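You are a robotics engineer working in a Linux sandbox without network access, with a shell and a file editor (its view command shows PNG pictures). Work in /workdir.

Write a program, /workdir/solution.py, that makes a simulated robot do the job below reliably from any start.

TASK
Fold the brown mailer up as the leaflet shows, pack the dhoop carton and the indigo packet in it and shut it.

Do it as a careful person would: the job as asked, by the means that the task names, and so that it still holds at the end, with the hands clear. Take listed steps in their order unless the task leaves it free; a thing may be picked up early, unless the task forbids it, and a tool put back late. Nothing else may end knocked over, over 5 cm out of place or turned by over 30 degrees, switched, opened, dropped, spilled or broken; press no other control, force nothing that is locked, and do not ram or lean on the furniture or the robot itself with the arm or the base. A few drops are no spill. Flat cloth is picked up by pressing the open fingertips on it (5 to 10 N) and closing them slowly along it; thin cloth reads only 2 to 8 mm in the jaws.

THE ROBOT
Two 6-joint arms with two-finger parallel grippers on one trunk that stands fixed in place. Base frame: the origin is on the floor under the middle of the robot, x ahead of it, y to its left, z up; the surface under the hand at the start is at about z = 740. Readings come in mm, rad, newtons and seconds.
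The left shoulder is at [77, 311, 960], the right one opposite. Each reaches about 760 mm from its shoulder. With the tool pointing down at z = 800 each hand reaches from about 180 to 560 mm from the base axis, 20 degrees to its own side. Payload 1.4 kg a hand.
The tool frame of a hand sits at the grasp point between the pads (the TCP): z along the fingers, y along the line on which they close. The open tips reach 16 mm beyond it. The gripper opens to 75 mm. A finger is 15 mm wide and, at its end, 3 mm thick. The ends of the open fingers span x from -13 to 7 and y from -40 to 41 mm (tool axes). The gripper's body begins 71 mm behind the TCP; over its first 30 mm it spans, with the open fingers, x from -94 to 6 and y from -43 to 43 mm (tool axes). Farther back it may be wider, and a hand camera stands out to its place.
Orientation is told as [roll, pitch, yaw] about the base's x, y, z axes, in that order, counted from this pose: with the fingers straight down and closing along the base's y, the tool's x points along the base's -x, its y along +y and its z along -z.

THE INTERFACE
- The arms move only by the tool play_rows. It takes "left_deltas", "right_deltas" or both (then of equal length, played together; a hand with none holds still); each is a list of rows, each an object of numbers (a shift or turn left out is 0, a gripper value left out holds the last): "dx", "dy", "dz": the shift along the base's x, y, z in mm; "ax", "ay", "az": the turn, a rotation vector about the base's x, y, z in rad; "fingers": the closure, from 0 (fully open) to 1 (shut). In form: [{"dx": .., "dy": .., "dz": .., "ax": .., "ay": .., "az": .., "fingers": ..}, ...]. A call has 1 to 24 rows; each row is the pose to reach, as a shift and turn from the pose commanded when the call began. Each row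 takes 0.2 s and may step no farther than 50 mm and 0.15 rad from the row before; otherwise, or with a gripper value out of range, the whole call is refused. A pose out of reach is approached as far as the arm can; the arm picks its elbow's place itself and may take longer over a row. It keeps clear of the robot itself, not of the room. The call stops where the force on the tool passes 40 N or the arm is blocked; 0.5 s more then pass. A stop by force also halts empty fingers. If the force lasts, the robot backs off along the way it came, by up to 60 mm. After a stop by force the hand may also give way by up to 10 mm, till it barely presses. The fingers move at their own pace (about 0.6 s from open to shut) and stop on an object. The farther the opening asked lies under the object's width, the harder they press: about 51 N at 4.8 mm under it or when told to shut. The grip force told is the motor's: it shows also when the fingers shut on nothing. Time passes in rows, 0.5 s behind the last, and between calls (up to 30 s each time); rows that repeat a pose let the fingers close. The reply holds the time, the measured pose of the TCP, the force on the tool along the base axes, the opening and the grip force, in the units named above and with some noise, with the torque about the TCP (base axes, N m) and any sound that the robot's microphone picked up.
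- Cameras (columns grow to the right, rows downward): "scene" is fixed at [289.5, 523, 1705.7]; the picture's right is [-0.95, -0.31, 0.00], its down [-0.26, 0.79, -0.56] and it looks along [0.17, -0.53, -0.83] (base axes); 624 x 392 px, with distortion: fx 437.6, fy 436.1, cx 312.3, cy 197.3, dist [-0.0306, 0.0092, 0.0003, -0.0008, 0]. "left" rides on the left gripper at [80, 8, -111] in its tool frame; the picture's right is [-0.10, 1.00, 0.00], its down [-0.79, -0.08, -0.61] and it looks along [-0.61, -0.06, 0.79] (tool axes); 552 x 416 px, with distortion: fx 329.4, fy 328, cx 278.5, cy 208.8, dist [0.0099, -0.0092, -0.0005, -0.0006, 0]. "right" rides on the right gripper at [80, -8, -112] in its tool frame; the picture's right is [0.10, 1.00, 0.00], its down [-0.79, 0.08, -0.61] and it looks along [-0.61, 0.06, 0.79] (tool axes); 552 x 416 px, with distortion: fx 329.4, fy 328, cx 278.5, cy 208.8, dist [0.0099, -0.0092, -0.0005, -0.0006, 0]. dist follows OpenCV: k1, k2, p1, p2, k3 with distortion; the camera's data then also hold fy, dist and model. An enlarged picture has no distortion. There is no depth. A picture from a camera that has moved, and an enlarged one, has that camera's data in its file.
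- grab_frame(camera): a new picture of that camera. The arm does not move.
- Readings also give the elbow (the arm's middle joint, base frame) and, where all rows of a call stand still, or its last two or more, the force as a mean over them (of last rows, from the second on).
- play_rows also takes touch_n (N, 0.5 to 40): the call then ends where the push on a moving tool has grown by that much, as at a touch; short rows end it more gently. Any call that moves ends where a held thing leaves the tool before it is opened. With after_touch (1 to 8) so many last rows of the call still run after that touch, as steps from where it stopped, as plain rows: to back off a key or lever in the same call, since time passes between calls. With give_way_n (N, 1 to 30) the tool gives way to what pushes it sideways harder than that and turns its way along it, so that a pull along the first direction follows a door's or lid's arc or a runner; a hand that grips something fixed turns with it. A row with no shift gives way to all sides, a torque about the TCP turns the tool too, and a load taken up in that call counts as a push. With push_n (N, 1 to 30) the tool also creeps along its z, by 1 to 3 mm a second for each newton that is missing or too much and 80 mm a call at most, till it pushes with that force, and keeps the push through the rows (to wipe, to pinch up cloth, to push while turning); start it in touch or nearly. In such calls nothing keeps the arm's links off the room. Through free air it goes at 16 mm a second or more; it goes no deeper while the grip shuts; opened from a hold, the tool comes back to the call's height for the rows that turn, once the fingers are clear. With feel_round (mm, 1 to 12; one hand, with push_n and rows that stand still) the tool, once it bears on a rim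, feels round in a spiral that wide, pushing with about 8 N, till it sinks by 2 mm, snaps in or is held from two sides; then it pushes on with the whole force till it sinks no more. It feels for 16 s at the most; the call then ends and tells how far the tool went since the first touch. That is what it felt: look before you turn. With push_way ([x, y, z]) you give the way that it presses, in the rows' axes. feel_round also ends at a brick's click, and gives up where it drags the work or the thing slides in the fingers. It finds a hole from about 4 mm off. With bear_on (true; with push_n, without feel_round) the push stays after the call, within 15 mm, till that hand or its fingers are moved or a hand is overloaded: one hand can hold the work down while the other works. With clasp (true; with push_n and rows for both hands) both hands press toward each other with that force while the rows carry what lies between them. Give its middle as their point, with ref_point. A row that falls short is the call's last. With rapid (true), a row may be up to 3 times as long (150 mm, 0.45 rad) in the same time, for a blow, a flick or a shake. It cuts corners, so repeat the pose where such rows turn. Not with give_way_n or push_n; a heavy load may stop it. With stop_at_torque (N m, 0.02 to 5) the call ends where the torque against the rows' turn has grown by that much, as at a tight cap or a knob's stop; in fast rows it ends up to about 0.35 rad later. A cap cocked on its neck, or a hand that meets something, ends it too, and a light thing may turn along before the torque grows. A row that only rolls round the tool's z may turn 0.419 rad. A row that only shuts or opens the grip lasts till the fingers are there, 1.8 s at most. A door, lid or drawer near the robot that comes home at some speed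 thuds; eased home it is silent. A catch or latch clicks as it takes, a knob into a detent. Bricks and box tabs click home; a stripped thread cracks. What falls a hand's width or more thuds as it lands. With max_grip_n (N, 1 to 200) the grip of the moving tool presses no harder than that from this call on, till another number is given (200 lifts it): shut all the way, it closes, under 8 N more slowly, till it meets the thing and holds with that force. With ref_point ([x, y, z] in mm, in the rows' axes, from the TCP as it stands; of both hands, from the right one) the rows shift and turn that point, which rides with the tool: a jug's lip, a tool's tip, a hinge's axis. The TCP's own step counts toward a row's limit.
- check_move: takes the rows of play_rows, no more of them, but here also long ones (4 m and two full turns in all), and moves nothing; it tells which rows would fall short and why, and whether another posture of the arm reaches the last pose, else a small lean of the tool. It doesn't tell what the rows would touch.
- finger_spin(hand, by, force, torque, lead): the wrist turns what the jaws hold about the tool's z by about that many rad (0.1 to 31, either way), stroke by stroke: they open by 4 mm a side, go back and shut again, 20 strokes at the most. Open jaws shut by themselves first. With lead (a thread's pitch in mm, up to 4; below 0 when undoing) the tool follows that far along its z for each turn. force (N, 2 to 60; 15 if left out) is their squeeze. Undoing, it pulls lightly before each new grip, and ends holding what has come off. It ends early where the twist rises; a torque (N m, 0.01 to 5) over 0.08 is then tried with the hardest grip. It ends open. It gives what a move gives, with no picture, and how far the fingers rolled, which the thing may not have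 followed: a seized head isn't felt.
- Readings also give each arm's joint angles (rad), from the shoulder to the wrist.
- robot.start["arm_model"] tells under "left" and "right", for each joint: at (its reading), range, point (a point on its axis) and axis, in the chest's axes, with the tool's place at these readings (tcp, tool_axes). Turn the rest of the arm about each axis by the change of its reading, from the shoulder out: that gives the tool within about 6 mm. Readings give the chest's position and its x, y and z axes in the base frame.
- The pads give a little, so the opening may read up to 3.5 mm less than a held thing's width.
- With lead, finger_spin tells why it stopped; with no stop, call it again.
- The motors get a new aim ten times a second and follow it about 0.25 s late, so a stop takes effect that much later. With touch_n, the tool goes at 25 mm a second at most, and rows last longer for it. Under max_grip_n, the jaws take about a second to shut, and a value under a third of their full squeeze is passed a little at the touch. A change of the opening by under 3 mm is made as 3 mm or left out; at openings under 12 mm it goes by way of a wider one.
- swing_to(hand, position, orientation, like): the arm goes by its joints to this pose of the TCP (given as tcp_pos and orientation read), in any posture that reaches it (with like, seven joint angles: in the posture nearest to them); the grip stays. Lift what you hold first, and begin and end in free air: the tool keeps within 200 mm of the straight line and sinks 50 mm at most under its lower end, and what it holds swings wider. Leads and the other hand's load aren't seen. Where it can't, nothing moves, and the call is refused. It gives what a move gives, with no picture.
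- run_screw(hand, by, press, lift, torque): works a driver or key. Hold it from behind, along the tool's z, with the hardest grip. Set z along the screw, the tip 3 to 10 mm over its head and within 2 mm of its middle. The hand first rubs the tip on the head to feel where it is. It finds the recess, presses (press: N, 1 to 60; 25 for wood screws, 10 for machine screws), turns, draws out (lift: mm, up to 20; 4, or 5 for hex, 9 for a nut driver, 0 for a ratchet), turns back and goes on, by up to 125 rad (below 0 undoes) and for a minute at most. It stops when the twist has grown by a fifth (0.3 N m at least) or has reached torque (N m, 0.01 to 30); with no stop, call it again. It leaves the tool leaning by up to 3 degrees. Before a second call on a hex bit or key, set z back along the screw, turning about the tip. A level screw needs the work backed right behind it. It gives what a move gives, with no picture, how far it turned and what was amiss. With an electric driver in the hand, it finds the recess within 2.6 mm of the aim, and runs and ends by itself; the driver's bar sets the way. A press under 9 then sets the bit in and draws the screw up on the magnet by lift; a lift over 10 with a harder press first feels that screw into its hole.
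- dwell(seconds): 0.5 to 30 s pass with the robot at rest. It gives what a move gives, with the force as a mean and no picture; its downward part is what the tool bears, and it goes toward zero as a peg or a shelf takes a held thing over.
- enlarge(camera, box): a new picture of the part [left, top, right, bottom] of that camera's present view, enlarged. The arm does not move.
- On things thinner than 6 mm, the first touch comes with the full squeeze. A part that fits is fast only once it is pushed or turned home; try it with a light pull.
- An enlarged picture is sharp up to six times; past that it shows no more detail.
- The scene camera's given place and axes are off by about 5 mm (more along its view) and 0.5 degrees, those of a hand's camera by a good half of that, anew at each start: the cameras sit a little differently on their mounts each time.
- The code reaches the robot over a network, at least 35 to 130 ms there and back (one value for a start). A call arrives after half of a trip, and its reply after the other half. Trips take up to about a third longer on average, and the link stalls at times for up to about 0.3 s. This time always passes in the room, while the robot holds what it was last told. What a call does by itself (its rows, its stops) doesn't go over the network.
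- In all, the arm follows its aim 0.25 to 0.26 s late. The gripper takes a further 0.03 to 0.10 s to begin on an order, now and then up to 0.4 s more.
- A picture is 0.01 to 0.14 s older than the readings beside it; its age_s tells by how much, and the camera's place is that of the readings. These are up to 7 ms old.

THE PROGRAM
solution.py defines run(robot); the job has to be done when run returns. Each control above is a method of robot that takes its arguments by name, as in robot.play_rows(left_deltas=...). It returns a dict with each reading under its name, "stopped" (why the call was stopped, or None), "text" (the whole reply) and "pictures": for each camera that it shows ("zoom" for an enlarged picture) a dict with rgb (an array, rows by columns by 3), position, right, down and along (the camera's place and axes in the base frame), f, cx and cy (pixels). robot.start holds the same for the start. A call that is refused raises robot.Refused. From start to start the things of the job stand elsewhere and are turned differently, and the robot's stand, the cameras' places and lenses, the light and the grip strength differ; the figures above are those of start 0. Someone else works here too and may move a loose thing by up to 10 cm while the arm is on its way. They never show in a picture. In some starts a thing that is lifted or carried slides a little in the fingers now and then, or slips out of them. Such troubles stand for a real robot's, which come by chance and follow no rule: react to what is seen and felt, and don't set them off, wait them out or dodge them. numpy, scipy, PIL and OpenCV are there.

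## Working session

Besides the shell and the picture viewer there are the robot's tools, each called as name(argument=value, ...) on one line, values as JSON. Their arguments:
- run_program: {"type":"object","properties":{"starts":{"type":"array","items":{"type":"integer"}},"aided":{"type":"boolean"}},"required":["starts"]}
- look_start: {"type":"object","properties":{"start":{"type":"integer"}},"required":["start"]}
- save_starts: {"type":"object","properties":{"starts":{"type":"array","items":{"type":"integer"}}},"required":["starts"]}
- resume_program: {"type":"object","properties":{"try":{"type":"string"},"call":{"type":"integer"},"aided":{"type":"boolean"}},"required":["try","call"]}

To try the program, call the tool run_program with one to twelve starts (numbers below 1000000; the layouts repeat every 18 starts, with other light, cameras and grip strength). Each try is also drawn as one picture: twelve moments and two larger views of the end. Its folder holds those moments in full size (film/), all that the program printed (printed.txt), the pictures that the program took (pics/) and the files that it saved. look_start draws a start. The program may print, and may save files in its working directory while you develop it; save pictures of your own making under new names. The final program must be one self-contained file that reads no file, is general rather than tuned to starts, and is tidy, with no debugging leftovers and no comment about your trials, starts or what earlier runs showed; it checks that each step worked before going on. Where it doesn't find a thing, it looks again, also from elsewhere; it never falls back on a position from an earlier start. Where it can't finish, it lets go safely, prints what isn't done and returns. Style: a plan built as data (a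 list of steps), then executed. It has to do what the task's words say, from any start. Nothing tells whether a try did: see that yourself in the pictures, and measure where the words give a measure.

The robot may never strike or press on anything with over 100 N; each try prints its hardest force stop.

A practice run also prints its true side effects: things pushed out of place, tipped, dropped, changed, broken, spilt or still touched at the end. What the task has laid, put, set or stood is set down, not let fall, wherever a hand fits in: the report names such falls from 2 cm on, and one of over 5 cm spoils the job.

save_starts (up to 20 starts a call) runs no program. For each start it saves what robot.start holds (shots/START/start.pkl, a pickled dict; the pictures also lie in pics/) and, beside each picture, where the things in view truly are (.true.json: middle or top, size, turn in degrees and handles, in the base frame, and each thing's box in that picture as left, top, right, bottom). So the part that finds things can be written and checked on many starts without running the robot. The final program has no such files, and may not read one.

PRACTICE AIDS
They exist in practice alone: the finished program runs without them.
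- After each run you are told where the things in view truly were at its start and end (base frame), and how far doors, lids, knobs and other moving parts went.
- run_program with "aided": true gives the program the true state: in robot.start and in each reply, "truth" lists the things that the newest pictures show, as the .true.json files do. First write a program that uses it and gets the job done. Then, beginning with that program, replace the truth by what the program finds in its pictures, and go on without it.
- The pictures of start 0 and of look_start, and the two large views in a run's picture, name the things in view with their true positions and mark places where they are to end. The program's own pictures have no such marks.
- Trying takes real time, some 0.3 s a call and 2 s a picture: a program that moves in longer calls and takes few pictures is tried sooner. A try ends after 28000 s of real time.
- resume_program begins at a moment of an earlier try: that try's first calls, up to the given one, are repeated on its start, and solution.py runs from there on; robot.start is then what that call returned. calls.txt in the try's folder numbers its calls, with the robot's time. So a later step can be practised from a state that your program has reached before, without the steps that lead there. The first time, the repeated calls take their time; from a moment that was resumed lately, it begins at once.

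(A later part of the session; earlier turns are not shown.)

```bash
cd /workdir && ./rep 132 2>&1 | cut -c1-260 | tail -60
```

```text
132_start150 shut the lid call 383 t=752 real 1358 end real 1481
   last 422 shut_lid q0.83 n489 err[2.2 -1.7 -0.1] 454,-6,-0 y6.4 p0 r-0 L=91(-3) lw=103(+3) lt=87 li=92(+4) rw=103(-3)(+4) rt=89(+5) ri=91(+5)
132_start151 shut the lid call 359 t=710 real 1307 end real 1437
   last 403 shut_lid q0.80 n503 err[2.5 -1.5 -0.2] 450,-2,-0 y5.8 p0 r-0 F=89 L=91(-4) lw=103(-3) lt=89(-3) li=91(+10) rw=103(-3) rt=89 ri=90(+3)
132_start152 shut the lid call 356 t=720 real 1339 end real 1469
   last 396 shut_lid q0.84 n524 err[1.3 -0.6 0.4] 451,-4,-0 y7.6 p0 r-0 L=91(-4) lw=103(-3) lt=88 li=91(-5) rw=103(-3) rt=89(-4) ri=90(+3)
132_start153 shut the lid call 390 t=792 real 1425 end real 1547
   last 427 shut_lid q0.78 n445 err[2.5 -1.1 -0.2] 457,-7,-0 y8.1 p0 r-0 L=91(-4) lw=103(-3) lt=88 li=91(-3) rw=103(-3) rt=89 ri=90
132_start154 shut the lid call 381 t=754 real 1376 end real 1507
   last 425 shut_lid q0.81 n518 err[1.5 -1.1 -0.2] 451,-3,-0 y6.4 p0 r-0 L=91(-4) lw=103(-4) lt=87(-3) li=92(+5) rw=103(-3) rt=89(-4) ri=90
132_start155 shut the lid call 365 t=731 real 1352 end real 1538
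   @407 !! shut the lid: it did not work
   @426 !! shut the lid: it did not work
   last 433 take_stock q0.81 n410 err[2.7 -0.5 -0.1] 456,-3,-0 y7.0 p0 r-0 L=91(-4)(+4) lw=103(-4) lt=87(+7) li=92(+15) rw=103(-3)(+3) rt=90(-5) ri=90(+7)
132_start156 shut the lid call 389 t=784 real 1397 end real 1534
   last 438 shut_lid q0.83 n497 err[0.9 -0.2 0.3] 454,-7,-0 y6.4 p0 r-0 F=89 L=91 T=88(-3)(-4) lw=103(-3) lt=87 li=93(+17) rw=103(-3) rt=89 ri=90(-4)
132_start157 shut the lid call 394 t=774 real 1392 end real 1573
   @329 !! pack the indigo packet: the right hand holds 0.0 mm
   last 449 shut_lid q0.84 n456 err[2.3 -1.8 0.2] 452,-4,-0 y8.7 p0 r-0 L=91(-5) lw=103(+3) lt=88 li=91(+9) rw=103(-3) rt=88 ri=91(+4)
132_start158 shut the lid call 357 t=720 real 1334 end real 1459
   last 397 shut_lid q0.81 n401 err[2.3 0.4 0.4] 452,-6,-0 y7.4 p0 r-0 L=91(-5)(-4) lw=103 lt=88(+3) li=91(+4) rw=103 rt=89(+4) ri=90(+3)
132_start159 shut the lid call 368 t=752 real 1361 end real 1487
   @277 !! pack the dhoop carton: the left hand holds 0.0 mm
   last 406 shut_lid q0.83 n430 err[1.4 0.2 0.5] 452,-4,-0 y6.8 p0 r-0 F=89 L=91 T=88(-3)(+6) lw=103(-3) lt=88 li=91(+10) rw=103(-3) rt=89(+4) ri=91
132_start160 shut the lid call 437 t=863 real 1507 end real 1632
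   @101 !! bring the blank to the work place: stopped in row 5 (right hand): the force on the tool passed its limit at 40 N (the readings are from after the stop); the commanded 
   last 479 shut_lid q0.85 n506 err[0.6 -1.0 0.3] 449,-9,-0 y6.7 p0 r-0 L=91(-3) lw=103(-3) lt=88 li=91(+6) rw=103 rt=89 ri=90
132_start161 shut the lid call 407 t=808 real 1457 end real 1586
   last 449 shut_lid q0.81 n451 err[1.5 -2.8 -0.3] 441,-10,-0 y6.2 p0 r-0 L=91(-4) lw=103 lt=88 li=91(-6) rw=103(-3)(+3) rt=89(-3) ri=90
```

View /workdir/runs/132_start160/film.png

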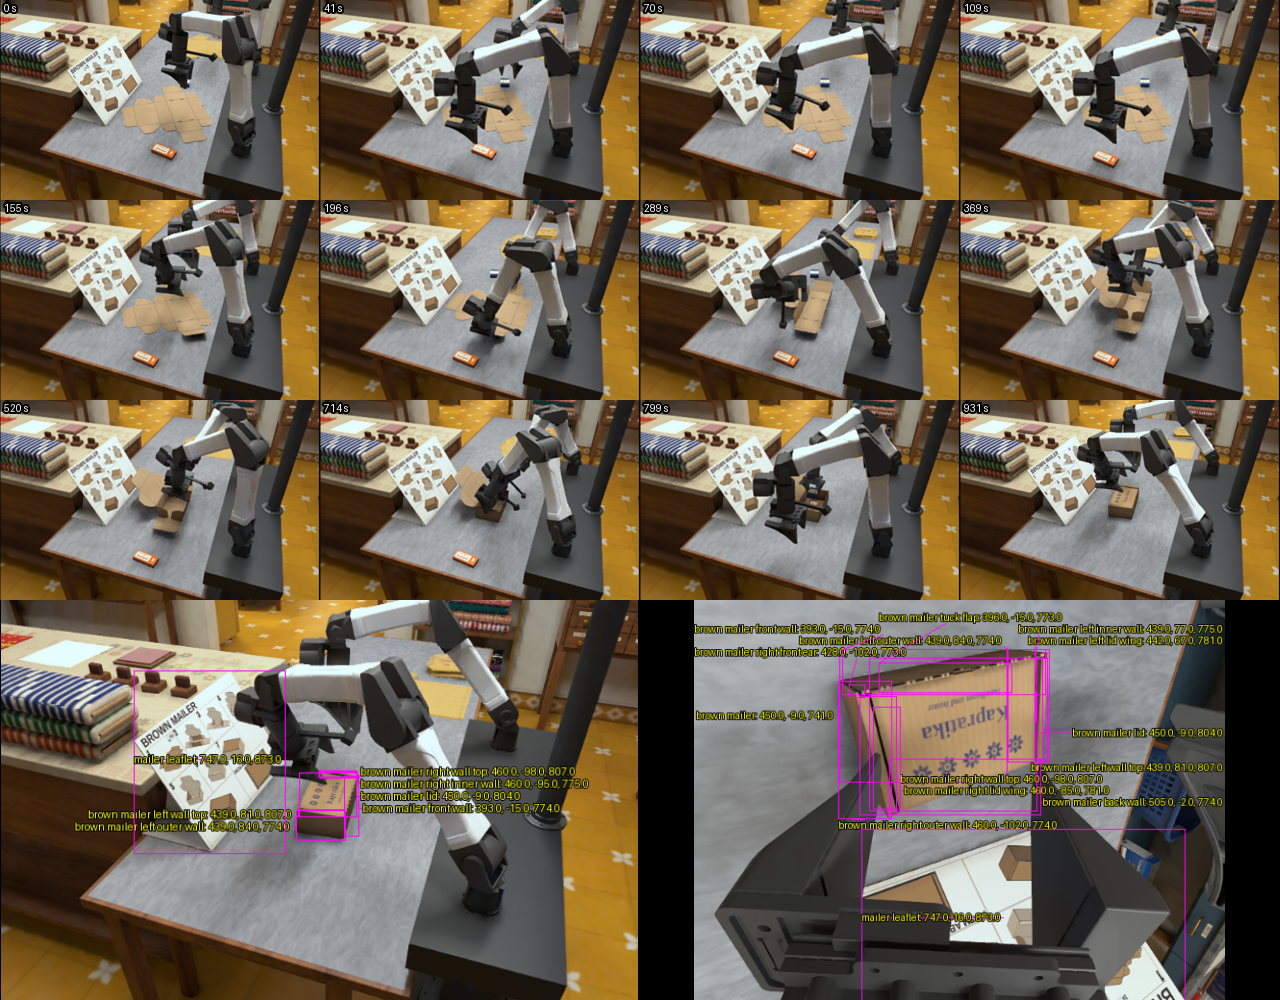

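```bash
cd /workdir && cat short_log; echo; ./short_log 132_start155 365 40 | cut -c1-230; cat src/k_lid.py
```

```text
#!/bin/bash
# ./short_log [dir-prefix] [from-pattern] : compact log
d=$(ls -d /workdir/runs/${1:-0}* | tail -1)
sed -n "/${2:-==}/,\$p" $d/log.txt | sed -E 's/ (lfe|lbe|rfe|rbe|lw|rw|L|T)=[-0-9]+(\([-+0-9]+\))*//g; s/ [pr]-?0\b//g; s/ n[0-9]+//; s/[a-z_]+\///' | awk '{k=$1 $3 $4; if($1==">>" && k==p) next; p=k; print}' | cut -c1-150 | head -${3:-30}

== shut the lid call 365 t=731 real 1352
 look 368 lower_lid q0.67 err[4.7 6.2 -0.2] 446,-8,0 y2.9 F=90(+8) B=90 lo=90(+5) lt=87(-3) li=92 rt=90
 look 391 tuck_flap_in q0.84 err[4.7 -0.6 -0.4] 459,-1,-0 y7.4 F=90(+3) B=91 lo=90(+5) lt=87(-3) li=92 rt=90
 look 407 shut_lid q0.85 err[2.1 1.2 0.2] 456,-3,-0 y7.0 lo=90 lt=87 li=92 ro=90(+8) rt=90 ri=90
!! shut the lid: it did not work
 look 414 take_stock q0.83 err[2.5 1.1 0.1] 456,-3,-0 y7.0 lo=90 lt=87 li=92 ro=90(+7) rt=90(+3) ri=90
 look 426 shut_lid q0.82 err[2.2 -0.5 -0.0] 456,-3,-0 y7.0 lo=90 lt=87(+3) li=92(-3) ro=90(+6) rt=90 ri=90
!! shut the lid: it did not work
 look 433 take_stock q0.81 err[2.7 -0.5 -0.1] 456,-3,-0 y7.0 lo=90 lt=87(+7) li=92 ro=90(+3) rt=90(-5) ri=90(+7)
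end real 1538
# ---------------------------------------------------------------------------------------------------
# Steps: the lid
# ---------------------------------------------------------------------------------------------------

WING_SWEEP = ((0, 55, 1), (20, 55, 3.5), (45, 55, 3.5), (70, 55, 3), (95, 55, 3), (120, 52, 3),
              (140, 38, 2), (160, 24, 1))      # angle, opening, force
RAISED, ENTERED = 40, 67                      # the lid's angle as the tuck flap is bent, and once that is in


def on_lid(box, side, s, v, off=0):
    """The point `s` from the lid's crease and `v` to a side, `off` the lid toward its inside."""
    return box.point('lid', LID_U + s, SIDES[side] * v, HALF_CARD + off)


def along_lid(box, side, slant=74, skew=0):
    """The tool's turn in the plane of the lid, pointing in from a side; `skew` eases the wrist."""
    return box.axes('lid') @ pointing((-cos(slant), -sin(slant) * SIDES[side], -sin(skew)), -X)


def standing(box, angle):
    """The mailer with its lid at an angle from the table."""
    return box.but(lid=angle - box['back'])


def by_lid_edge(box, opening=0, force=(0, 0, 0)):
    return Aim(on_lid(box, 'right', 68, 84), along_lid(box, 'right'), opening, force)


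def by_folded_wing(box, side, force=(0, 0, 0)):
    return Aim(on_lid(box, side, 58, 56, 1.5), along_lid(box, side), 0, force, TIP * Z)


def behind_wing(box, side, angle, opening, force=0, gap=0):
    """The tip of the finger that is on the lid's inside, on the outside of a wing."""
    wing, turn = f'{side}_wing', along_lid(box, side)
    box = box.but(**{wing: angle})
    return Aim(box.point(wing, LID_U + 58, SIDES[side] * (WING_V + 35), -1 - gap), turn, opening,
               force * box.axes(wing)[:, 2], (0, np.sign(turn[:, 1] @ box.axes('lid')[:, 2]) * (opening / 2 + 1), TIP))


def aside(box, side, aim):
    """An aim drawn back from the lid."""
    return replace(aim.backed(55), turn=along_lid(box, side, skew=10))


def come_beside_lid(job):
    box = standing(job.box, max(88, job.box['back'] + job.box['lid']))
    job.hands.travel({side: over(box, (10, 250 * sign, 240), hand_turn(side, 35, 10)) for side, sign in SIDES.items()}, rest=0)
    job.hands.travel({side: Aim(on_lid(box, side, 90, 205), along_lid(box, side, 62, 10), 60) for side in SIDES})


def bring_to_middle(job):
    hold_wall(job, 'left')
    job.carry(way_between(job.box, placed(job, 395, y=0))[1:], down=1, step=12)
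    lift_off(job, 'left')
    job.look_over()


def in_the_middle(job):
    return lies_at(job.box, placed(job, 395, y=0), 21)


def raise_lid(job):
    """The right hand grips the lid across the crease of its wing, and stands it up."""
    hands, box = job.hands, job.box
    angle = box['back'] + box['lid']
    meeting = by_lid_edge(standing(box, angle + 3), 60)
    hands.move({'right': [aside(standing(box, max(angle, 82)), 'right', meeting.backed(17)),
                          replace(meeting, turn=along_lid(standing(box, max(angle, 72)), 'right', skew=4))]})
    angles = np.linspace(max(angle, 64), 94, 4)
    hands.move({'right': [by_lid_edge(standing(box, angles[0]))]}, rest=3)
    hands.check_grip(['right'])
    hands.move({'right': [by_lid_edge(standing(box, each), force=-Z) for each in angles[1:]]})
    job.box = standing(box, 94)


def pinch_wings(job, sides, holder=None):
    """Sweeps wings over and pinches them to the lid. The push on a single one is taken up by the other hand."""
    hands, box = job.hands, job.box
    first = max(0, min(box[f'{side}_wing'] for side in sides) - 5)
    behind = {side: behind_wing(box, side, first, 55, gap=15) for side in sides}
    hands.move({side: [aside(box, side, aim), aim] for side, aim in behind.items()})
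    sweeps = {side: [behind_wing(box, side, *each) for each in WING_SWEEP if each[0] >= first] for side in sides}
    if holder:
        sweeps[OTHER[sides[0]]] = [holder.pushing(holder.force - 0.6 * aim.force, aim.point) for aim in sweeps[sides[0]]]
    hands.move(sweeps, step=9)
    hands.move({side: [by_folded_wing(box, side)] for side in sides}, rest=4)
    hands.check_grip(sides, 3.2, 10)
    job.box = box.but(**{f'{side}_wing': 172 for side in sides})


def fold_wings(job):
    """Folds both wings flat onto the lid. The left hand keeps its pinch, and with it the lid."""
    hands = job.hands
    job.look_over()
    if job.box['lid'] < 0 and not in_the_middle(job):
        bring_to_middle(job)
    come_beside_lid(job)
    if job.box['right_wing'] > 45:
        pinch_wings(job, list(SIDES))
    else:
        raise_lid(job)
        pinch_wings(job, ['left'], by_lid_edge(job.box, force=-0.5 * Z))
        hands.move({'right': [by_lid_edge(job.box, AJAR)]}, rest=2)
        hands.move({'right': [aside(job.box, 'right', by_lid_edge(job.box, AJAR).backed(35))]})
        pinch_wings(job, ['right'], by_folded_wing(job.box, 'left', 0 * Z))
    hands.wait(SETTING_TIME)
    leaving = [behind_wing(job.box, 'right', *each) for each in ((150, 40), (125, 55), (100, 60), (100, 60, 0, 20))]
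    hands.move({'right': leaving + [aside(job.box, 'right', leaving[-1])]}, step=15)
    job.box = job.box.but(right_wing=103)
    job.note_hold('left')


def behind_flap(box, lid, flap, reach=47, force=0, gap=0):
    """The right fingertips on the outside of the tuck flap, `reach` from its crease."""
    box = box.but(lid=lid, flap=flap)
    ahead = np.interp(lid + min(flap, 115), (40, 150, 175), (15, 45, 60))
    return Aim(box.point('flap', FLAP_U + reach, 10, HALF_CARD - 5 - gap),
               box.ground[:3, :3] @ hand_turn('right', 25, ahead), 0, force * box.axes('flap')[:, 2], TIP * Z)


def on_top(box, lid, s, force=0, gap=0):
    """The right fingertips on the outside of the lid."""
    box = box.but(lid=lid)
    return Aim(on_lid(box, 'right', s, 5, -2 - gap), box.ground[:3, :3] @ hand_turn('right', 15, 15), 0,
               force * (box.axes('lid')[:, 2] - Z) / 2, TIP * Z)


def tuck_flap_in(job):
    """The right hand bends the tuck flap against the wings, and keeps it there as the left lowers the lid."""
    hands, box = job.hands, job.box
    hold = np.linalg.inv(box.frame('lid')) @ hands.tool('left')

    def push(*path):
        sweep = [behind_flap(box, *each) for each in path]
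        tools = [box.but(lid=each[0]).frame('lid') @ hold for each in path]
        hands.move({'right': sweep, 'left': [Aim(tool[:3, 3], tool[:3, :3], 0).pushing(-2 * Z - aim.force, aim.point)
                                             for tool, aim in zip(tools, sweep)]}, step=12)

    def flap_felt():
        s, _, off = apply(hold @ np.linalg.inv(hands.tool('left')) @ hands.tool('right'), TIP * Z)
        return np.degrees(np.arctan2(off - HALF_CARD, s - FLAP_U)) + 6

    lid, flap, force = box['lid'], box['flap'], 3.5
    hands.travel({'right': behind_flap(box, lid, flap, 70, gap=35).shifted(-100 * Y)}, rest=0)
    hands.move({'right': [behind_flap(box, lid, flap, gap=gap) for gap in (25, 8)]}, rest=2)
    hands.insist('right', behind_flap(box, lid, flap, gap=8))
    for _ in range(20):
        push((lid, flap + 14, 47 - flap / 25, force))
        before, flap = flap, flap_felt()
        force = min(force + 1, 8) if flap < before + 5 else 3.5
        if flap > 103:
            break
    else:
        raise Trouble('the tuck flap does not bend')
    push((lid, 125, 42, 6.5))
    push((50, 128, 40, 7))
    push((56, 128, 38, 7), (60, 128, 36, 7))
    push((64, 122, 32, 6), (ENTERED + 1, 112, 28, 4))
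    push((ENTERED + 1, 100, 28, 0, 15), (ENTERED + 1, 100, -65, 0, 35))
    entered = box.but(lid=ENTERED, flap=101)
    job.look_over(entered, sides=['right'], others=[entered.but(flap=60), entered.but(lid=58)])


def flap_is_in(job):
    return job.box['flap'] > 85 and job.box['lid'] > ENTERED - 5


def lower_lid(job):
    """The left hand brings the lid down by its folded wing, till the tuck flap is in."""
    if 'left' not in job.holds:
        fold_wings(job)
    for _ in range(3):
        box = placed(job, 450, y=0, lid=RAISED, flap=min(job.box['flap'], 60))
        way = way_between(job.box.but(lid=RAISED), box)[2:]
        job.hands.move({'left': [by_folded_wing(each, 'left', -2 * Z) for each in way],
                        'right': [over(box, (-20, -230, 220), hand_turn('right', 35, 10), contact=TIP * Z)] * 3}, step=25)
        job.look_over(box, sides=['right'], flap=20, lid=5)
        tuck_flap_in(job)
        if flap_is_in(job):
            return
    raise Trouble('the tuck flap does not go in')


def leave_wing(job):
    """The left hand slips off its wing, tilted so that it doesn't lift the lid."""
    hands, box = job.hands, job.box
    del job.holds['left']
    hands.move({'left': [hands.here('left')]}, step=10)
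    here = hands.here('left')
    leaving = Aim(apply(here.pose, TIP * Z), about(box.ground[:3, 0], 12) @ here.turn, 22, contact=TIP * Z)
    hands.move({'left': [leaving]}, step=5, rest=2)
    hands.move({'left': [leaving.backed(70), over(box, (0, 220, 150), hand_turn('left', 50, 20), contact=TIP * Z)]}, step=12)


def shut_lid(job):
    """Once the tuck flap is in, the right hand takes the lid over and presses it home."""
    if not flap_is_in(job):
        lower_lid(job)
    hands, box, lid = job.hands, job.box, job.box['lid']
    hands.travel({'right': on_top(box, lid, 26, gap=50)}, rest=0)
    hands.move({'right': [on_top(box, lid, 26, gap=12)]}, step=15, rest=0)
    hands.move({'right': [on_top(box, lid, 26, 7)]}, step=6)
    if 'left' in job.holds:
        leave_wing(job)
    for lid, force in ((75, 11), (83, 15), (90, 20)):
        hands.move({'right': [on_top(box, lid, 26, force)]}, step=6)
    hands.move({'right': [on_top(box, 90, 26, gap=25), on_top(box, 90, 92, gap=25)]}, step=20, rest=0)
    hands.move({'right': [on_top(box, 90, 92), on_top(box, 90, 92, 10)]}, step=6, rest=3)
    hands.move({'right': [on_top(box, 90, 92, gap=5), on_top(box, 90, 92, gap=80)]}, step=20)
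    shut = box.but(lid=90, flap=90, left_wing=100, right_wing=100)
    job.look_over(shut, others=[shut.but(lid=70, flap=100), shut.but(lid=54, flap=60)])
```

```bash
cd /workdir && ./short_log 132_start160 85 12 | cut -c1-330; ./ev 132_start160 96 102 | cut -c1-260
```

```text
 look 173 fold_ear q0.85 err[-0.1 2.3 0.3] 393,-3,-0 y3.9 F=82 B=79 rt=6(-6) ri=62
== fold in the left front ear call 173 t=336 real 551
 look 184 fold_ear q0.85 err[0.1 0.1 0.2] 393,-2,-0 y3.8 F=82 B=78 ro=-0(+4) rt=7(-7) ri=62(-3)
== fold in the right back ear call 184 t=369 real 618
 look 192 fold_ear q0.85 err[0.3 -1.1 0.3] 393,-1,-0 y3.6 F=82 B=78 lt=7(-7) li=61(+11)
 look 203 fold_ear q0.87 err[0.8 -2.1 0.4] 393,-1,-0 y3.6 F=82 B=79 lt=8(-8) li=60(+7)
== fold in the right front ear call 203 t=416 real 721
 look 214 fold_ear q0.90 err[0.9 -1.5 0.4] 392,-2,-0 y3.6 F=83 B=78 lt=8(-8) li=60(+8)
== fold the left side wall call 214 t=449 real 780
 look 219 hold_walls_upright q0.87 err[0.3 -1.2 0.3] 393,-5,-1 y3.9 F=83 lo=1 li=36(-3) ri=37(-4)
 look 227 hold_walls_upright q0.85 err[0.6 -1.1 0.7] 393,-6,-0 y2.9 F=90 B=85 ri=37(-5)
 look 233 hold_walls_upright q0.86 err[0.7 -0.3 0.3] 393,-6,-1 y3.0 F=83 li=36 ri=37(-5)
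96 t152.2 l [243,169,875] F[1,0,0] w75.0 g0 r [477,-186,873] F[0,-1,0] w74.5 g0 
97 t154.8 l [332,94,949] F[-2,0,-1] w75.0 g0 r [331,-103,943] F[2,1,0] w74.5 g0 
100 t158.2 l [234,191,820] F[0,-1,0] w37.9 g0 r [491,-210,815] F[-10,1,0] w37.6 g0 
101 t159.8 l [252,165,772] F[1,0,-1] w37.9 g0 r [470,-183,762] F[1,0,0] w37.6 g0 stopped in row 5 (right hand): the force on the tool passed 
102 t160.7 l [252,165,772] F[1,0,0] w37.9 g0 r [470,-183,762] F[1,0,-1] w37.6 g0 
```

```bash
cd /workdir && grep -n -A14 "== raise the side" runs/132_start160/log.txt | cut -c1-260; ./ev 132_start160 101 116 | cut -c1-200; grep -A12 "== shut the lid" runs/132_start155/log.txt | cut -c1-260
```

```text
13:== raise the side flaps call 86 t=135 real 163
14- look 89 raise_side_flaps q0.96 n349 err[0.9 -0.7 0.2] 361,-9,-0 y31.1 p0 r-0 
15- look 92 raise_side_flaps q0.91 n176 err[-0.4 -1.4 0.4] 361,-9,-0 y31.1 p-0 r0 
16- look 99 raise_side_flaps q0.96 n347 err[0.7 -0.6 0.3] 361,-11,0 y32.8 p0 r0 li=30(+3) ri=30
17-== bring the blank to the work place call 99 t=155 real 190
18-  >> 101 hold_flaps/play_once stopped in row 5 (right hand): the force on the tool passed its limit at 40 N (the readings are from after the stop); the commanded pose is now the measured one
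19-!! bring the blank to the work place: stopped in row 5 (right hand): the force on the tool passed its limit at 40 N (the readings are from after the stop); the commanded pose is now the measured one
20- look 112 take_stock q0.96 n343 err[0.7 -0.6 0.3] 361,-11,0 y32.8 p0 r0 lt=1(+3) li=30 ri=30(+4)
21- look 121 bring_to_place q0.95 n357 err[-0.4 -0.7 0.4] 343,-3,0 y-0.4 p-0 r-0 lo=1 lt=2 li=32 ro=1 ri=31
22-== crease the back wall call 121 t=190 real 236
23-== fold up the front wall call 127 t=214 real 287
24- look 141 fold_front_wall q0.75 n216 err[-1.9 -1.1 0.6] 338,-5,0 y-1.0 p0 r0 F=82 B=28 lo=0(+6) lt=2 li=35(-4) ro=0 rt=7(-7) ri=61(+6)
25-== fold up the back wall call 141 t=251 real 388
26- look 156 fold_back_wall q0.89 n646 err[-0.4 -0.2 0.3] 393,-5,-1 y4.0 p-0 r0 F=82 L=-35 lbe=-4 li=35 rbe=-4 ro=0 ri=37
27-== fold in the left back ear call 156 t=293 real 473
101 t159.8 l [252,165,772] F[1,0,-1] w37.9 g0 r [470,-183,762] F[1,0,0] w37.6 g0 stopped in row 5 (right hand): the force on the tool passed 
102 t160.7 l [252,165,772] F[1,0,0] w37.9 g0 r [470,-183,762] F[1,0,-1] w37.6 g0 
103 t162.2 l [252,165,772] F[-1,1,0] w46.0 g0 r [470,-183,762] F[2,0,0] w37.6 g0 
104 t165.0 l [263,209,924] F[0,0,0] w46.0 g0 r [470,-183,762] F[1,-1,0] w37.6 g0 
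105 t166.0 l [263,209,924] F[1,0,-1] w46.0 g0 r [470,-183,762] F[0,0,-1] w37.6 g0 
106 t167.5 l [263,209,924] F[0,0,-1] w46.0 g0 r [469,-180,764] F[1,1,0] w45.6 g0 
107 t170.3 l [263,209,924] F[0,0,-1] w46.0 g0 r [467,-223,917] F[1,0,-1] w45.6 g0 
108 t172.9 l [332,93,950] F[-2,1,0] w75.0 g0 r [331,-101,946] F[2,0,0] w74.5 g0 
109 t173.7 l [331,94,950] F[1,1,0] w75.0 g0 r [331,-101,946] F[2,0,0] w74.5 g0 
110 t174.4 l [332,93,950] F[0,0,0] w75.0 g0 r [331,-102,945] F[2,0,0] w74.5 g0 
113 t178.3 l [232,191,819] F[0,0,1] w37.9 g0 r [489,-209,817] F[-1,0,1] w37.6 g0 
114 t179.8 l [253,157,768] F[-3,0,2] w37.9 g0 r [471,-177,762] F[3,-2,1] w37.6 g0 
115 t181.8 l [263,142,781] F[0,1,1] w1.9 g59 r [461,-162,777] F[2,0,2] w1.9 g59 
116 t184.8 l [342,178,785] F[-2,2,0] w1.9 g59 r [344,-185,778] F[3,-1,0] w1.9 g59 
== shut the lid call 365 t=731 real 1352
 look 368 shut_lid/lower_lid q0.67 n225 err[4.7 6.2 -0.2] 446,-8,0 y2.9 p-0 r-0 F=90(+8) B=90 L=38 lfe=90(-5) lbe=90(+4) lw=172 lo=90(+5) lt=87(-3) li=92 rw=103(-3) rt=90
 look 391 lower_lid/tuck_flap_in q0.84 n176 err[4.7 -0.6 -0.4] 459,-1,-0 y7.4 p-0 r-0 F=90(+3) B=91 L=68(-3) T=104(-5) lfe=90(-5) lbe=90(+4) lw=172 lo=90(+5) lt=87(-3) li=92 rw=103 rt=90
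 look 407 shut_lid q0.85 n369 err[2.1 1.2 0.2] 456,-3,-0 y7.0 p0 r-0 L=91(-7) lfe=90(-5) lbe=90(+4) lw=103(+3) lo=90 lt=87 li=92 rfe=90(+10) rbe=90(-3) rw=103(-3) ro=90(+8) rt=90 ri=90
!! shut the lid: it did not work
 look 414 take_stock q0.83 n405 err[2.5 1.1 0.1] 456,-3,-0 y7.0 p0 r-0 L=91(-7) lfe=90(-5) lbe=90(+4) lw=103(+4) lo=90 lt=87 li=92 rfe=90(+15) rbe=90(-3) rw=103(-3) ro=90(+7) rt=90(+3) ri=90
 look 426 shut_lid q0.82 n373 err[2.2 -0.5 -0.0] 456,-3,-0 y7.0 p0 r-0 L=91(-8) lfe=90(-5) lbe=90(+4) lw=103(-4) lo=90 lt=87(+3) li=92(-3) rfe=90(+15) rbe=90 rw=103(-3) ro=90(+6) rt=90 ri=90
!! shut the lid: it did not work
 look 433 take_stock q0.81 n410 err[2.7 -0.5 -0.1] 456,-3,-0 y7.0 p0 r-0 L=91 lfe=90(-4) lbe=90(+4) lw=103(-4) lo=90 lt=87(+7) li=92 rfe=90(+15) rbe=90 rw=103(-3) ro=90(+3) rt=90(-5) ri=90(+7)
end real 1538
```

```bash
cd /workdir && python3 dev/lk.py runs/132_start155 407 && cat src/a_geometry.py | sed -n 60,260p
```

```text
def pose(turn=np.eye(3), point=(0, 0, 0)):
    matrix = np.eye(4)
    matrix[:3, :3], matrix[:3, 3] = turn, point
    return matrix


def swing(turn, centre):
    """The pose that turns things about `centre`."""
    return pose(turn, centre - turn @ centre)


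def apply(matrix, points):
    return np.asarray(points, float) @ matrix[:3, :3].T + matrix[:3, 3]


def difference(target, source):
    """Shift and rotation vector, in base axes, that take one pose to another."""
    return np.r_[target[:3, 3] - source[:3, 3], rotation_vector(target[:3, :3] @ source[:3, :3].T)]


def nudged(source, twist):
    return pose(rotation(twist[3:]) @ source[:3, :3], source[:3, 3] + twist[:3])


def corners(*spans):
    return np.array(list(product(*spans)), float)


# ---------------------------------------------------------------------------------------------------
# The mailer. Its own axes start at the middle of its floor: u toward the lid, v to the left.
# ---------------------------------------------------------------------------------------------------

HALF_CARD = 1.5
FLOOR_U, LID_U, FLAP_U = 56.4, 121.5, 230.8
EAR_V, WING_V, OUTER_V, TOP_V, INNER_V, END_V = 90.0, 82.2, 93.3, 158.4, 165.1, 226.5


@dataclass
class Panel:
    parent: str
    crease: tuple
    outward: tuple
    outline: list


def blank_panels():
    def whole(half):
        return half + [(u, -v) for u, v in reversed(half) if v]

    panels = {
        'floor': Panel('', (0, 0), (0, 0), whole([(-FLOOR_U, OUTER_V), (FLOOR_U, OUTER_V)])),
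        'front': Panel('floor', (-FLOOR_U, 0), (-1, 0), whole(
            [(-111, 0), (-113, 6), (-117, 9.5), (-121.4, 10.5), (-121.4, EAR_V), (-FLOOR_U, EAR_V)])),
        'back': Panel('floor', (FLOOR_U, 0), (1, 0), whole([(FLOOR_U, EAR_V), (LID_U, EAR_V)])),
        'lid': Panel('back', (LID_U, 0), (1, 0), whole([(LID_U, WING_V), (FLAP_U, WING_V)])),
        'flap': Panel('lid', (FLAP_U, 0), (1, 0), whole(
            [(FLAP_U, 77), (266, 77), (274.5, 75.3), (281.5, 70.6), (286.3, 63.5), (288, 55)])),
    }
    ear = [(119.4, EAR_V), (117.5, 117), (103.5, 141.5), (63, 141.5), (59.3, 137.5), (59.3, EAR_V)]
    wing = [(123.5, WING_V), (125, 91), (129, 101), (135.5, 110), (144, 118.5), (155, 127.5),
            (169.5, 137.5), (203.5, 137.5), (222.8, WING_V)]
    for side, sign in SIDES.items():
        for name, parent, outline in (
                ('front_ear', 'front', [(-u, v) for u, v in ear]),
                ('back_ear', 'back', ear),
                ('wing', 'lid', wing),
                ('outer', 'floor', [(-57.5, OUTER_V), (-57.5, TOP_V), (57.5, TOP_V), (57.5, OUTER_V)]),
                ('top', f'{side}_outer', [(-53.3, TOP_V), (-53.1, INNER_V), (53.1, INNER_V), (53.3, TOP_V)]),
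                ('inner', f'{side}_top', [(-53.1, INNER_V), (-50.5, END_V), (50.5, END_V), (53.1, INNER_V)])):
            panels[f'{side}_{name}'] = Panel(parent, (0, sign * outline[0][1]), (0, sign),
                                             [(u, sign * v) for u, v in outline])
    return panels


PANELS = blank_panels()
INDEX = {name: index for index, name in enumerate(PANELS)}
CREASES = list(PANELS)[1:]
PLACE = ['x', 'y', 'z', 'yaw', 'pitch', 'roll']


class Shape(dict):
    """Where the mailer lies and how far each panel is folded up from its parent.

    A pitch above 0 lifts the front about the back crease, one below 0 the back about the front crease.
    """

    @classmethod
    def flat(cls, **place):
        return cls(dict.fromkeys(PLACE + CREASES, 0.0), **place)

    def but(self, side=None, **changes):
        """A changed copy; with `side`, plain names like `inner` mean that side's panel."""
        return Shape(self, **{name if name in self else f'{side}_{name}': value
                              for name, value in changes.items()})

    @cached_property
    def ground(self):
        """The mailer's level frame on the table."""
        return pose(about(Z, self['yaw']), (self['x'], self['y'], TABLE))

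    @cached_property
    def frames(self):
        """For each panel, the pose that takes points of the flat blank to the base frame."""
        pivot = vec(FLOOR_U * np.sign(self['pitch']), 0, HALF_CARD)
        frames = [self.ground @ pose(about(X, self['roll']), self['z'] * Z) @ swing(about(Y, self['pitch']), pivot)]
        for name in CREASES:
            panel = PANELS[name]
            turn = about((panel.outward[1], -panel.outward[0], 0), self[name])
            frames.append(frames[INDEX[panel.parent]] @ swing(turn, vec(*panel.crease, HALF_CARD)))
        return np.array(frames)

    def frame(self, panel):
        return self.frames[INDEX[panel]]

    def axes(self, panel):
        return self.frame(panel)[:3, :3]

    def point(self, panel, u, v, height=HALF_CARD):
        return apply(self.frame(panel), (u, v, height))

    def outline(self):
        return np.array([self.point(name, u, v) for name, panel in PANELS.items() for u, v in panel.outline])
```

View /tmp/a.png

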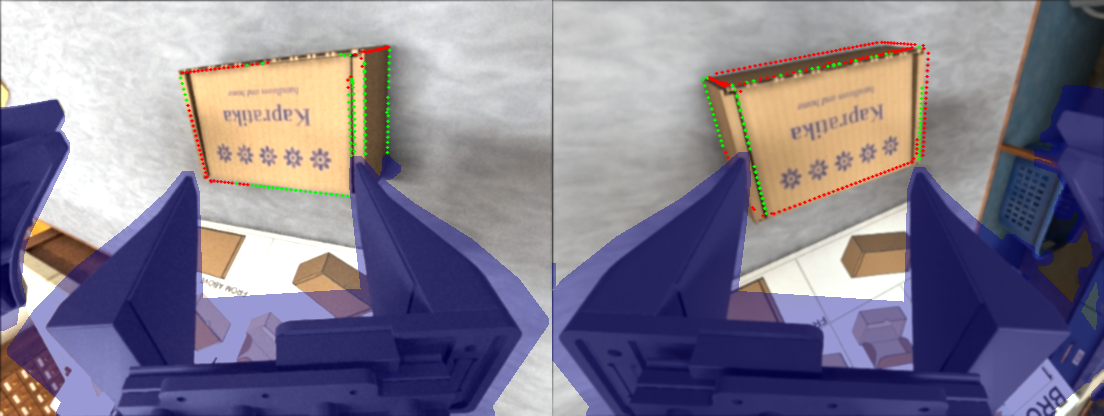

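```bash
cd /workdir && sed -n 1,59p src/a_geometry.py && cat src/g_survey.py src/j_pack.py
```

```text
"""Fold the brown mailer, pack the dhoop carton and the indigo packet in it, and shut it.

The hand cameras are first calibrated on the flat blank. From then on a hinged model of the mailer is
fitted to their pictures between the moves, and every move is laid out on that model. Card springs back
by about two fifths, so each crease is folded well past its final angle and held there for a while.

Lengths are in mm, forces in N and angles in degrees (joint angles in rad).
"""
import re
from contextlib import suppress
from copy import copy
from dataclasses import dataclass, replace
from functools import cached_property, partial
from itertools import combinations_with_replacement, product
from typing import Callable

import cv2
import numpy as np
from scipy.optimize import least_squares
from scipy.spatial.transform import Rotation

TABLE = 740.0
SIDES = {'left': 1, 'right': -1}
OTHER = {'left': 'right', 'right': 'left'}


class Trouble(Exception):
    """Something did not go as it should; the step is begun anew."""


# ---------------------------------------------------------------------------------------------------
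# Vectors and poses
# ---------------------------------------------------------------------------------------------------

def vec(*values):
    return np.array(values, float)


X, Y, Z = np.eye(3)


def sin(degrees):
    return np.sin(np.radians(degrees))


def cos(degrees):
    return np.cos(np.radians(degrees))


def rotation(vector):
    return cv2.Rodrigues(np.array(vector, float))[0]


def rotation_vector(turn):
    return Rotation.from_matrix(turn).as_rotvec()


def about(axis, degrees):
    return rotation(np.radians(degrees) * np.asarray(axis, float))
# ---------------------------------------------------------------------------------------------------
# Steps: finding the blank
# ---------------------------------------------------------------------------------------------------

def sight_blank(job, side, blank):
    """Looks at the flat blank with one camera, whose pose may be far off. None if it doesn't show well."""
    view = job.eyes.view(side)
    for reach in (0, 200):
        start = scan_table([view], blank, reach) if reach else blank
        shape, _ = search_shape([view], start, start, dict(x=30, y=30, yaw=8), (16, 8, 4, 2))
        fitted = copy(view)
        fit = fit_edges([fitted], shape, shape, {}, (30, 30, 30, 0.1, 0.1, 0.1))
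        if fit.quality > 0.7 and fit.seen.sum() > 60:
            return Sighting(side, view.joints, fitted, shape, fit.information)
    return None


def varied_lookouts(arm, side, blank, count):
    """Easy lookouts on the blank whose postures differ as much as can be."""
    far = blank.outline()[:, 0].max()
    choices = []
    for lean, ahead, spin in product((0, 25, 50), (-20, 5, 30), (-70, -25, 20, 65, 110)):
        aim = lookout(side, blank.point('floor', 20, 40 * SIDES[side]), 300, lean, ahead, spin)
        x, _, z = apply(aim.pose, np.vstack(hand_parts(WIDEST))).T
        if z.min() > TABLE + 75 and x.max() < far - 30 and arm.room(aim) > 12:
            choices.append((aim, arm.posture_for(aim)[0]))
    chosen = choices[:1]
    while len(chosen) < min(count, len(choices)):
        chosen.append(max(choices, key=lambda a: min(np.linalg.norm(a[1] - b[1]) for b in chosen)))
    return [aim for aim, _ in sorted(chosen, key=lambda choice: choice[1][5])]


def stand_by(side):
    return Aim(vec(330, 400 * SIDES[side], TABLE + 210), hand_turn(side), WIDEST)


def calibrate(job):
    """Finds the blank, and from many views of it the true angles of the joints and places of the cameras."""
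    hands, blank, sightings = job.hands, job.box, []
    for side in SIDES:
        for y in (0, 150, -150):
            hands.travel({side: lookout(side, vec(blank['x'], blank['y'] + y, TABLE), 400),
                          OTHER[side]: stand_by(OTHER[side])})
            if sighting := sight_blank(job, side, blank):
                break
        else:
            raise Trouble('the blank is not to be seen')
        blank = sighting.blank
        sightings.append(sighting)
        for aim in varied_lookouts(hands.arms[side], side, blank, 8):
            hands.travel({side: aim}, rest=3)
            sightings += filter(None, [sight_blank(job, side, blank)])
        hands.travel({side: stand_by(side)})
    arms, mounts, job.box, errors = solve_calibration(hands.arms, job.eyes.told, sightings)
    agreeing = [each.side for each, error in zip(sightings, errors) if error < 7]
    if min(map(agreeing.count, SIDES)) < 6 or len(agreeing) < len(sightings) - 2:
        raise Trouble('the views of the blank do not agree')
    hands.arms, job.eyes.mounts = arms, mounts
    x = job.box.outline()[:, 0]
    job.room, job.lane = (x.min(), x.max()), min(0, job.box['y'] / 2)


# ---------------------------------------------------------------------------------------------------
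# Steps: the things to be packed
# ---------------------------------------------------------------------------------------------------

GENTLE = 8       # the grip on an item
HOVER = 120      # the distance from which an item is looked at before and after it is handled
PLAIN_GRASPS = [(flip, ahead, 0) for ahead in (15, 0, 30, 45) for flip in (0, 180)]
SKEW_GRASPS = [(flip, ahead, lean) for lean in (0, 10, -10, 20, -20) for ahead in (0, 15, 30, -15, -30) for flip in (0, 180)]


def by_sides(place, grasp, opening=None, rise=0):
    """The aim that has an item's long sides between the fingertips."""
    flip, ahead, lean = grasp
    turn = place[:3, :3] @ about(Z, flip) @ about(X, lean) @ about(Y, -ahead) @ DOWN
    return Aim(apply(place, (0, 0, 7 + rise)), turn, opening, contact=(0, 0, TIP))


def way_to_item(place, grasp):
    return [by_sides(place, grasp, WIDEST).backed(distance) for distance in (HOVER, 0)]


def turned_like(place, other):
    """The same place of an item, with its ends named so that they point as in another."""
    return place if place[:3, 0] @ other[:3, 0] > 0 else place @ pose(about(Z, 180))


def nearer_hand(job, point):
    return 'left' if point[1] > job.lane else 'right'


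def easy_to_pack(job, place):
    arm = job.hands.arms[nearer_hand(job, place[:3, 3])]
    return any(min(map(arm.room, way_to_item(place, grasp))) > 4 for grasp in PLAIN_GRASPS)


def clearance(job, points):
    """How far some points stay from where the blank and the hands on it will be during the folding."""
    box, place = job.box, placed(job, 340)
    body, flaps, hands = (-128, 295, 148), (-64, 64, 236), (-50, 75, 275)       # least u, greatest u, greatest |v|
    zones = [(box, hands), (place, hands), (place.but(x=place['x'] + 45), hands)]
    zones += product(way_between(box, place), (body, flaps))
    gaps = []
    for shape, (near, far, wide) in zones:
        u, v, _ = apply(np.linalg.inv(shape.ground), points).T
        gaps.append(np.max([near - u, u - far, np.abs(v) - wide], axis=0).min(axis=0))
    return np.min(gaps, axis=0)


def look_at(job, spot):
    """A view of a spot on the table, from a camera that is clear of the shelf under the shoulders."""
    side = nearer_hand(job, spot)
    aims = [lookout(side, spot, *choice) for choice in product((380, 310), (10, 30, -10, -30), (10, 25, -10), (0, -50, 50))]
    aims = [replace(aim, contact=aim.contact + 40 * X) for aim in aims]
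    aims = [aim for aim in aims if apply(aim.pose, CAMERA)[0] > SHELF_FRONT + 25]
    job.hands.travel({side: job.hands.arms[side].easiest(aims, lambda aim: [aim]), OTHER[side]: stand_by(OTHER[side])})
    return job.eyes.view(side)


def spots_on(side):
    return [vec(x, y * SIDES[side], TABLE) for y in (300, 120) for x in (450, 520, 380, 590, 310, 240)]


def find_item(job, item):
    """Searches the table for an item, first where it was seen last."""
    last = [job.items[item][:3, 3]] if item in job.items else []
    for spot in last + spots_on(item.side) + spots_on(OTHER[item.side]):
        place = find_in_view(look_at(job, spot), item, spot)
        if place is not None:
            job.items[item] = place
            return place
    raise Trouble(f'the {item.name} is not to be seen')


def pick_up(job, item, grasps):
    """Grips an item once a close look has shown that it still lies where it did. Returns hand and grasp."""
    hands = job.hands
    for _ in range(4):
        place = job.items[item]
        side = nearer_hand(job, place[:3, 3])
        grasp = hands.arms[side].easiest(grasps, partial(way_to_item, place))
        hands.travel({side: way_to_item(place, grasp)[0], OTHER[side]: stand_by(OTHER[side])}, rest=3)
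        seen = find_in_view(job.eyes.view(side), item, place[:3, 3])
        if seen is None:
            seen = find_item(job, item)
        job.items[item] = seen = turned_like(seen, place)
        if np.abs(item.corners(seen) - item.corners(place)).max() < 20:
            break
    else:
        raise Trouble(f'the {item.name} does not show in one place')
    aim = by_sides(seen, grasp, WIDEST)
    hands.move({side: [aim.backed(45)]}, rest=0)
    hands.move({side: [aim]}, step=15, rest=2)
    if hands.tool(side)[2, 3] > aim.pose[2, 3] + 9:
        raise Trouble(f'the fingers did not get down beside the {item.name}')
    hands.insist(side, aim)
    hands.pinch([side], *item.widths, GENTLE)
    job.load = item, side, grasp
    return side, grasp


def put_down(job, place):
    """Lowers the carried item to `place`, and draws the fingers up along it."""
    hands, (item, side, grasp) = job.hands, job.load
    hands.move({side: [by_sides(place, grasp, rise=12)]}, step=20, rest=2)
    hands.check_grip([side], *item.widths)
    hands.move({side: [by_sides(place, grasp)]}, step=6, rest=2)
    hands.insist(side, by_sides(place, grasp), within=1.5)
    job.load, job.items[item] = None, place
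    hands.set_jaws([side], item.size[1] + 7, rest=2)
    hands.move({side: [by_sides(place, grasp, rise=rise) for rise in (25, 100)]}, step=20, rest=0)


def put_back(job):
    """Returns an item that is still in the hand to where it was taken from."""
    if job.load and job.hands.opening(job.load[1]) > job.load[0].widths[0]:
        item, side, grasp = job.load
        here = job.hands.here(side)
        job.hands.move({side: [here.shifted((TABLE + 125 - here.point[2]) * Z)]}, step=20, rest=0)
        job.hands.travel({side: by_sides(job.items[item], grasp, rise=100)})
        put_down(job, job.items[item])
    job.load = None


def free_places(job, item, side):
    """Places for an item on the bare table: first those out of the way, the nearest of them ahead."""
    here, grown = job.items[item], replace(item, size=np.add(item.size, 36))
    places = [pose(about(Z, turn) @ here[:3, :3], (x, job.lane + SIDES[side] * y, TABLE))
              for turn, x, y in product((0, 30, -30, 60, -60), range(300, 600, 15), range(180, 480, 15))]
    bare = np.zeros((len(places), 49))
    for spot in spots_on(side)[:3]:
        view = look_at(job, spot)
        points = np.array([grown.footprint(place) for place in places])
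        bare += sample(bare_table(view), view.project(points.reshape(-1, 3))[0].reshape(-1, 49, 2))
    footprints = np.array([item.footprint(place) for place in places])
    x = footprints[..., 0]
    usable = (bare.min(axis=1) > 0.5) & (x.min(axis=1) > job.room[0] + 20) & (x.max(axis=1) < job.room[1] + 10)
    merits = np.minimum(clearance(job, footprints), 20) - 0.03 * np.abs(footprints - item.footprint(here)).max(axis=(1, 2))
    return [places[index] for index in np.argsort(-merits) if usable[index] and merits[index] > -10]


def set_aside(job, item):
    """Moves an item to a better place, if it is in the way or hard to take and there is one."""
    hands, here = job.hands, find_item(job, item)
    if easy_to_pack(job, here) and clearance(job, item.footprint(here)) > 0:
        return
    places = free_places(job, item, nearer_hand(job, here[:3, 3]))
    if not places:
        return
    side, grasp = pick_up(job, item, PLAIN_GRASPS + SKEW_GRASPS)
    here = job.items[item]
    places = [turned_like(place, here) for place in places]
    place = next((place for place in places
                  if hands.arms[side].room(by_sides(place, grasp)) > 4 and easy_to_pack(job, place)), here)
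    hands.move({side: [by_sides(each, grasp, rise=22) for each in (here, place)]}, step=25, rest=0)
    put_down(job, place)
    find_item(job, item)


def clear_the_way(job, item):
    set_aside(job, item)
    job.cleared.add(item)


def lay_in(job, item):
    """Lays an item crosswise into the middle of the mailer, on top of what is there."""
    hands, level = job.hands, 2 * HALF_CARD + sum(each.size[2] for each in job.packed)
    if not easy_to_pack(job, find_item(job, item)):
        set_aside(job, item)
    side, grasp = pick_up(job, item, PLAIN_GRASPS)
    sign, other = SIDES[side], OTHER[side]

    def place():
        return job.box.ground @ pose(about(Z, grasp[0] - 90 * sign), level * Z)

    def carried(v, height):
        return by_sides(place(), grasp, rise=height - level).shifted(sign * v * job.box.ground[:3, 1])

    hands.move({side: [by_sides(job.items[item], grasp, rise=40)]}, step=20, rest=0)
    hands.check_grip([side], *item.widths)
    hands.travel({side: carried(225, 40), other: lookout(other, apply(job.box.ground, (10, 0, 30)))})
    job.look(sides=[other])
    hands.check_grip([side], *item.widths)
    hands.move({side: [carried(205, 86), carried(0, 86)], other: [stand_by(other)] * 2}, step=30, rest=2)
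    hands.check_grip([side], *item.widths)
    hands.insist(side, carried(0, 86), (1, 1, 0), within=2.5)
    put_down(job, place())


def lies_inside(job, item):
    """Looks into the mailer from one place after another, till an item shows there."""
    job.look_over()
    for ahead, side in product((-10, 15), SIDES):
        job.hands.travel({side: lookout(side, apply(job.box.ground, (0, 0, 30)), 320, 15, ahead),
                          OTHER[side]: stand_by(OTHER[side])})
        if share_inside(job.eyes.view(side), item, job.box) > 0.25:
            return True
    return False


def pack(job, item):
    if not (job.attempt and lies_inside(job, item)):
        lay_in(job, item)
        if not lies_inside(job, item):
            raise Trouble(f'the {item.name} is not in the mailer')
    job.packed.append(item)
```

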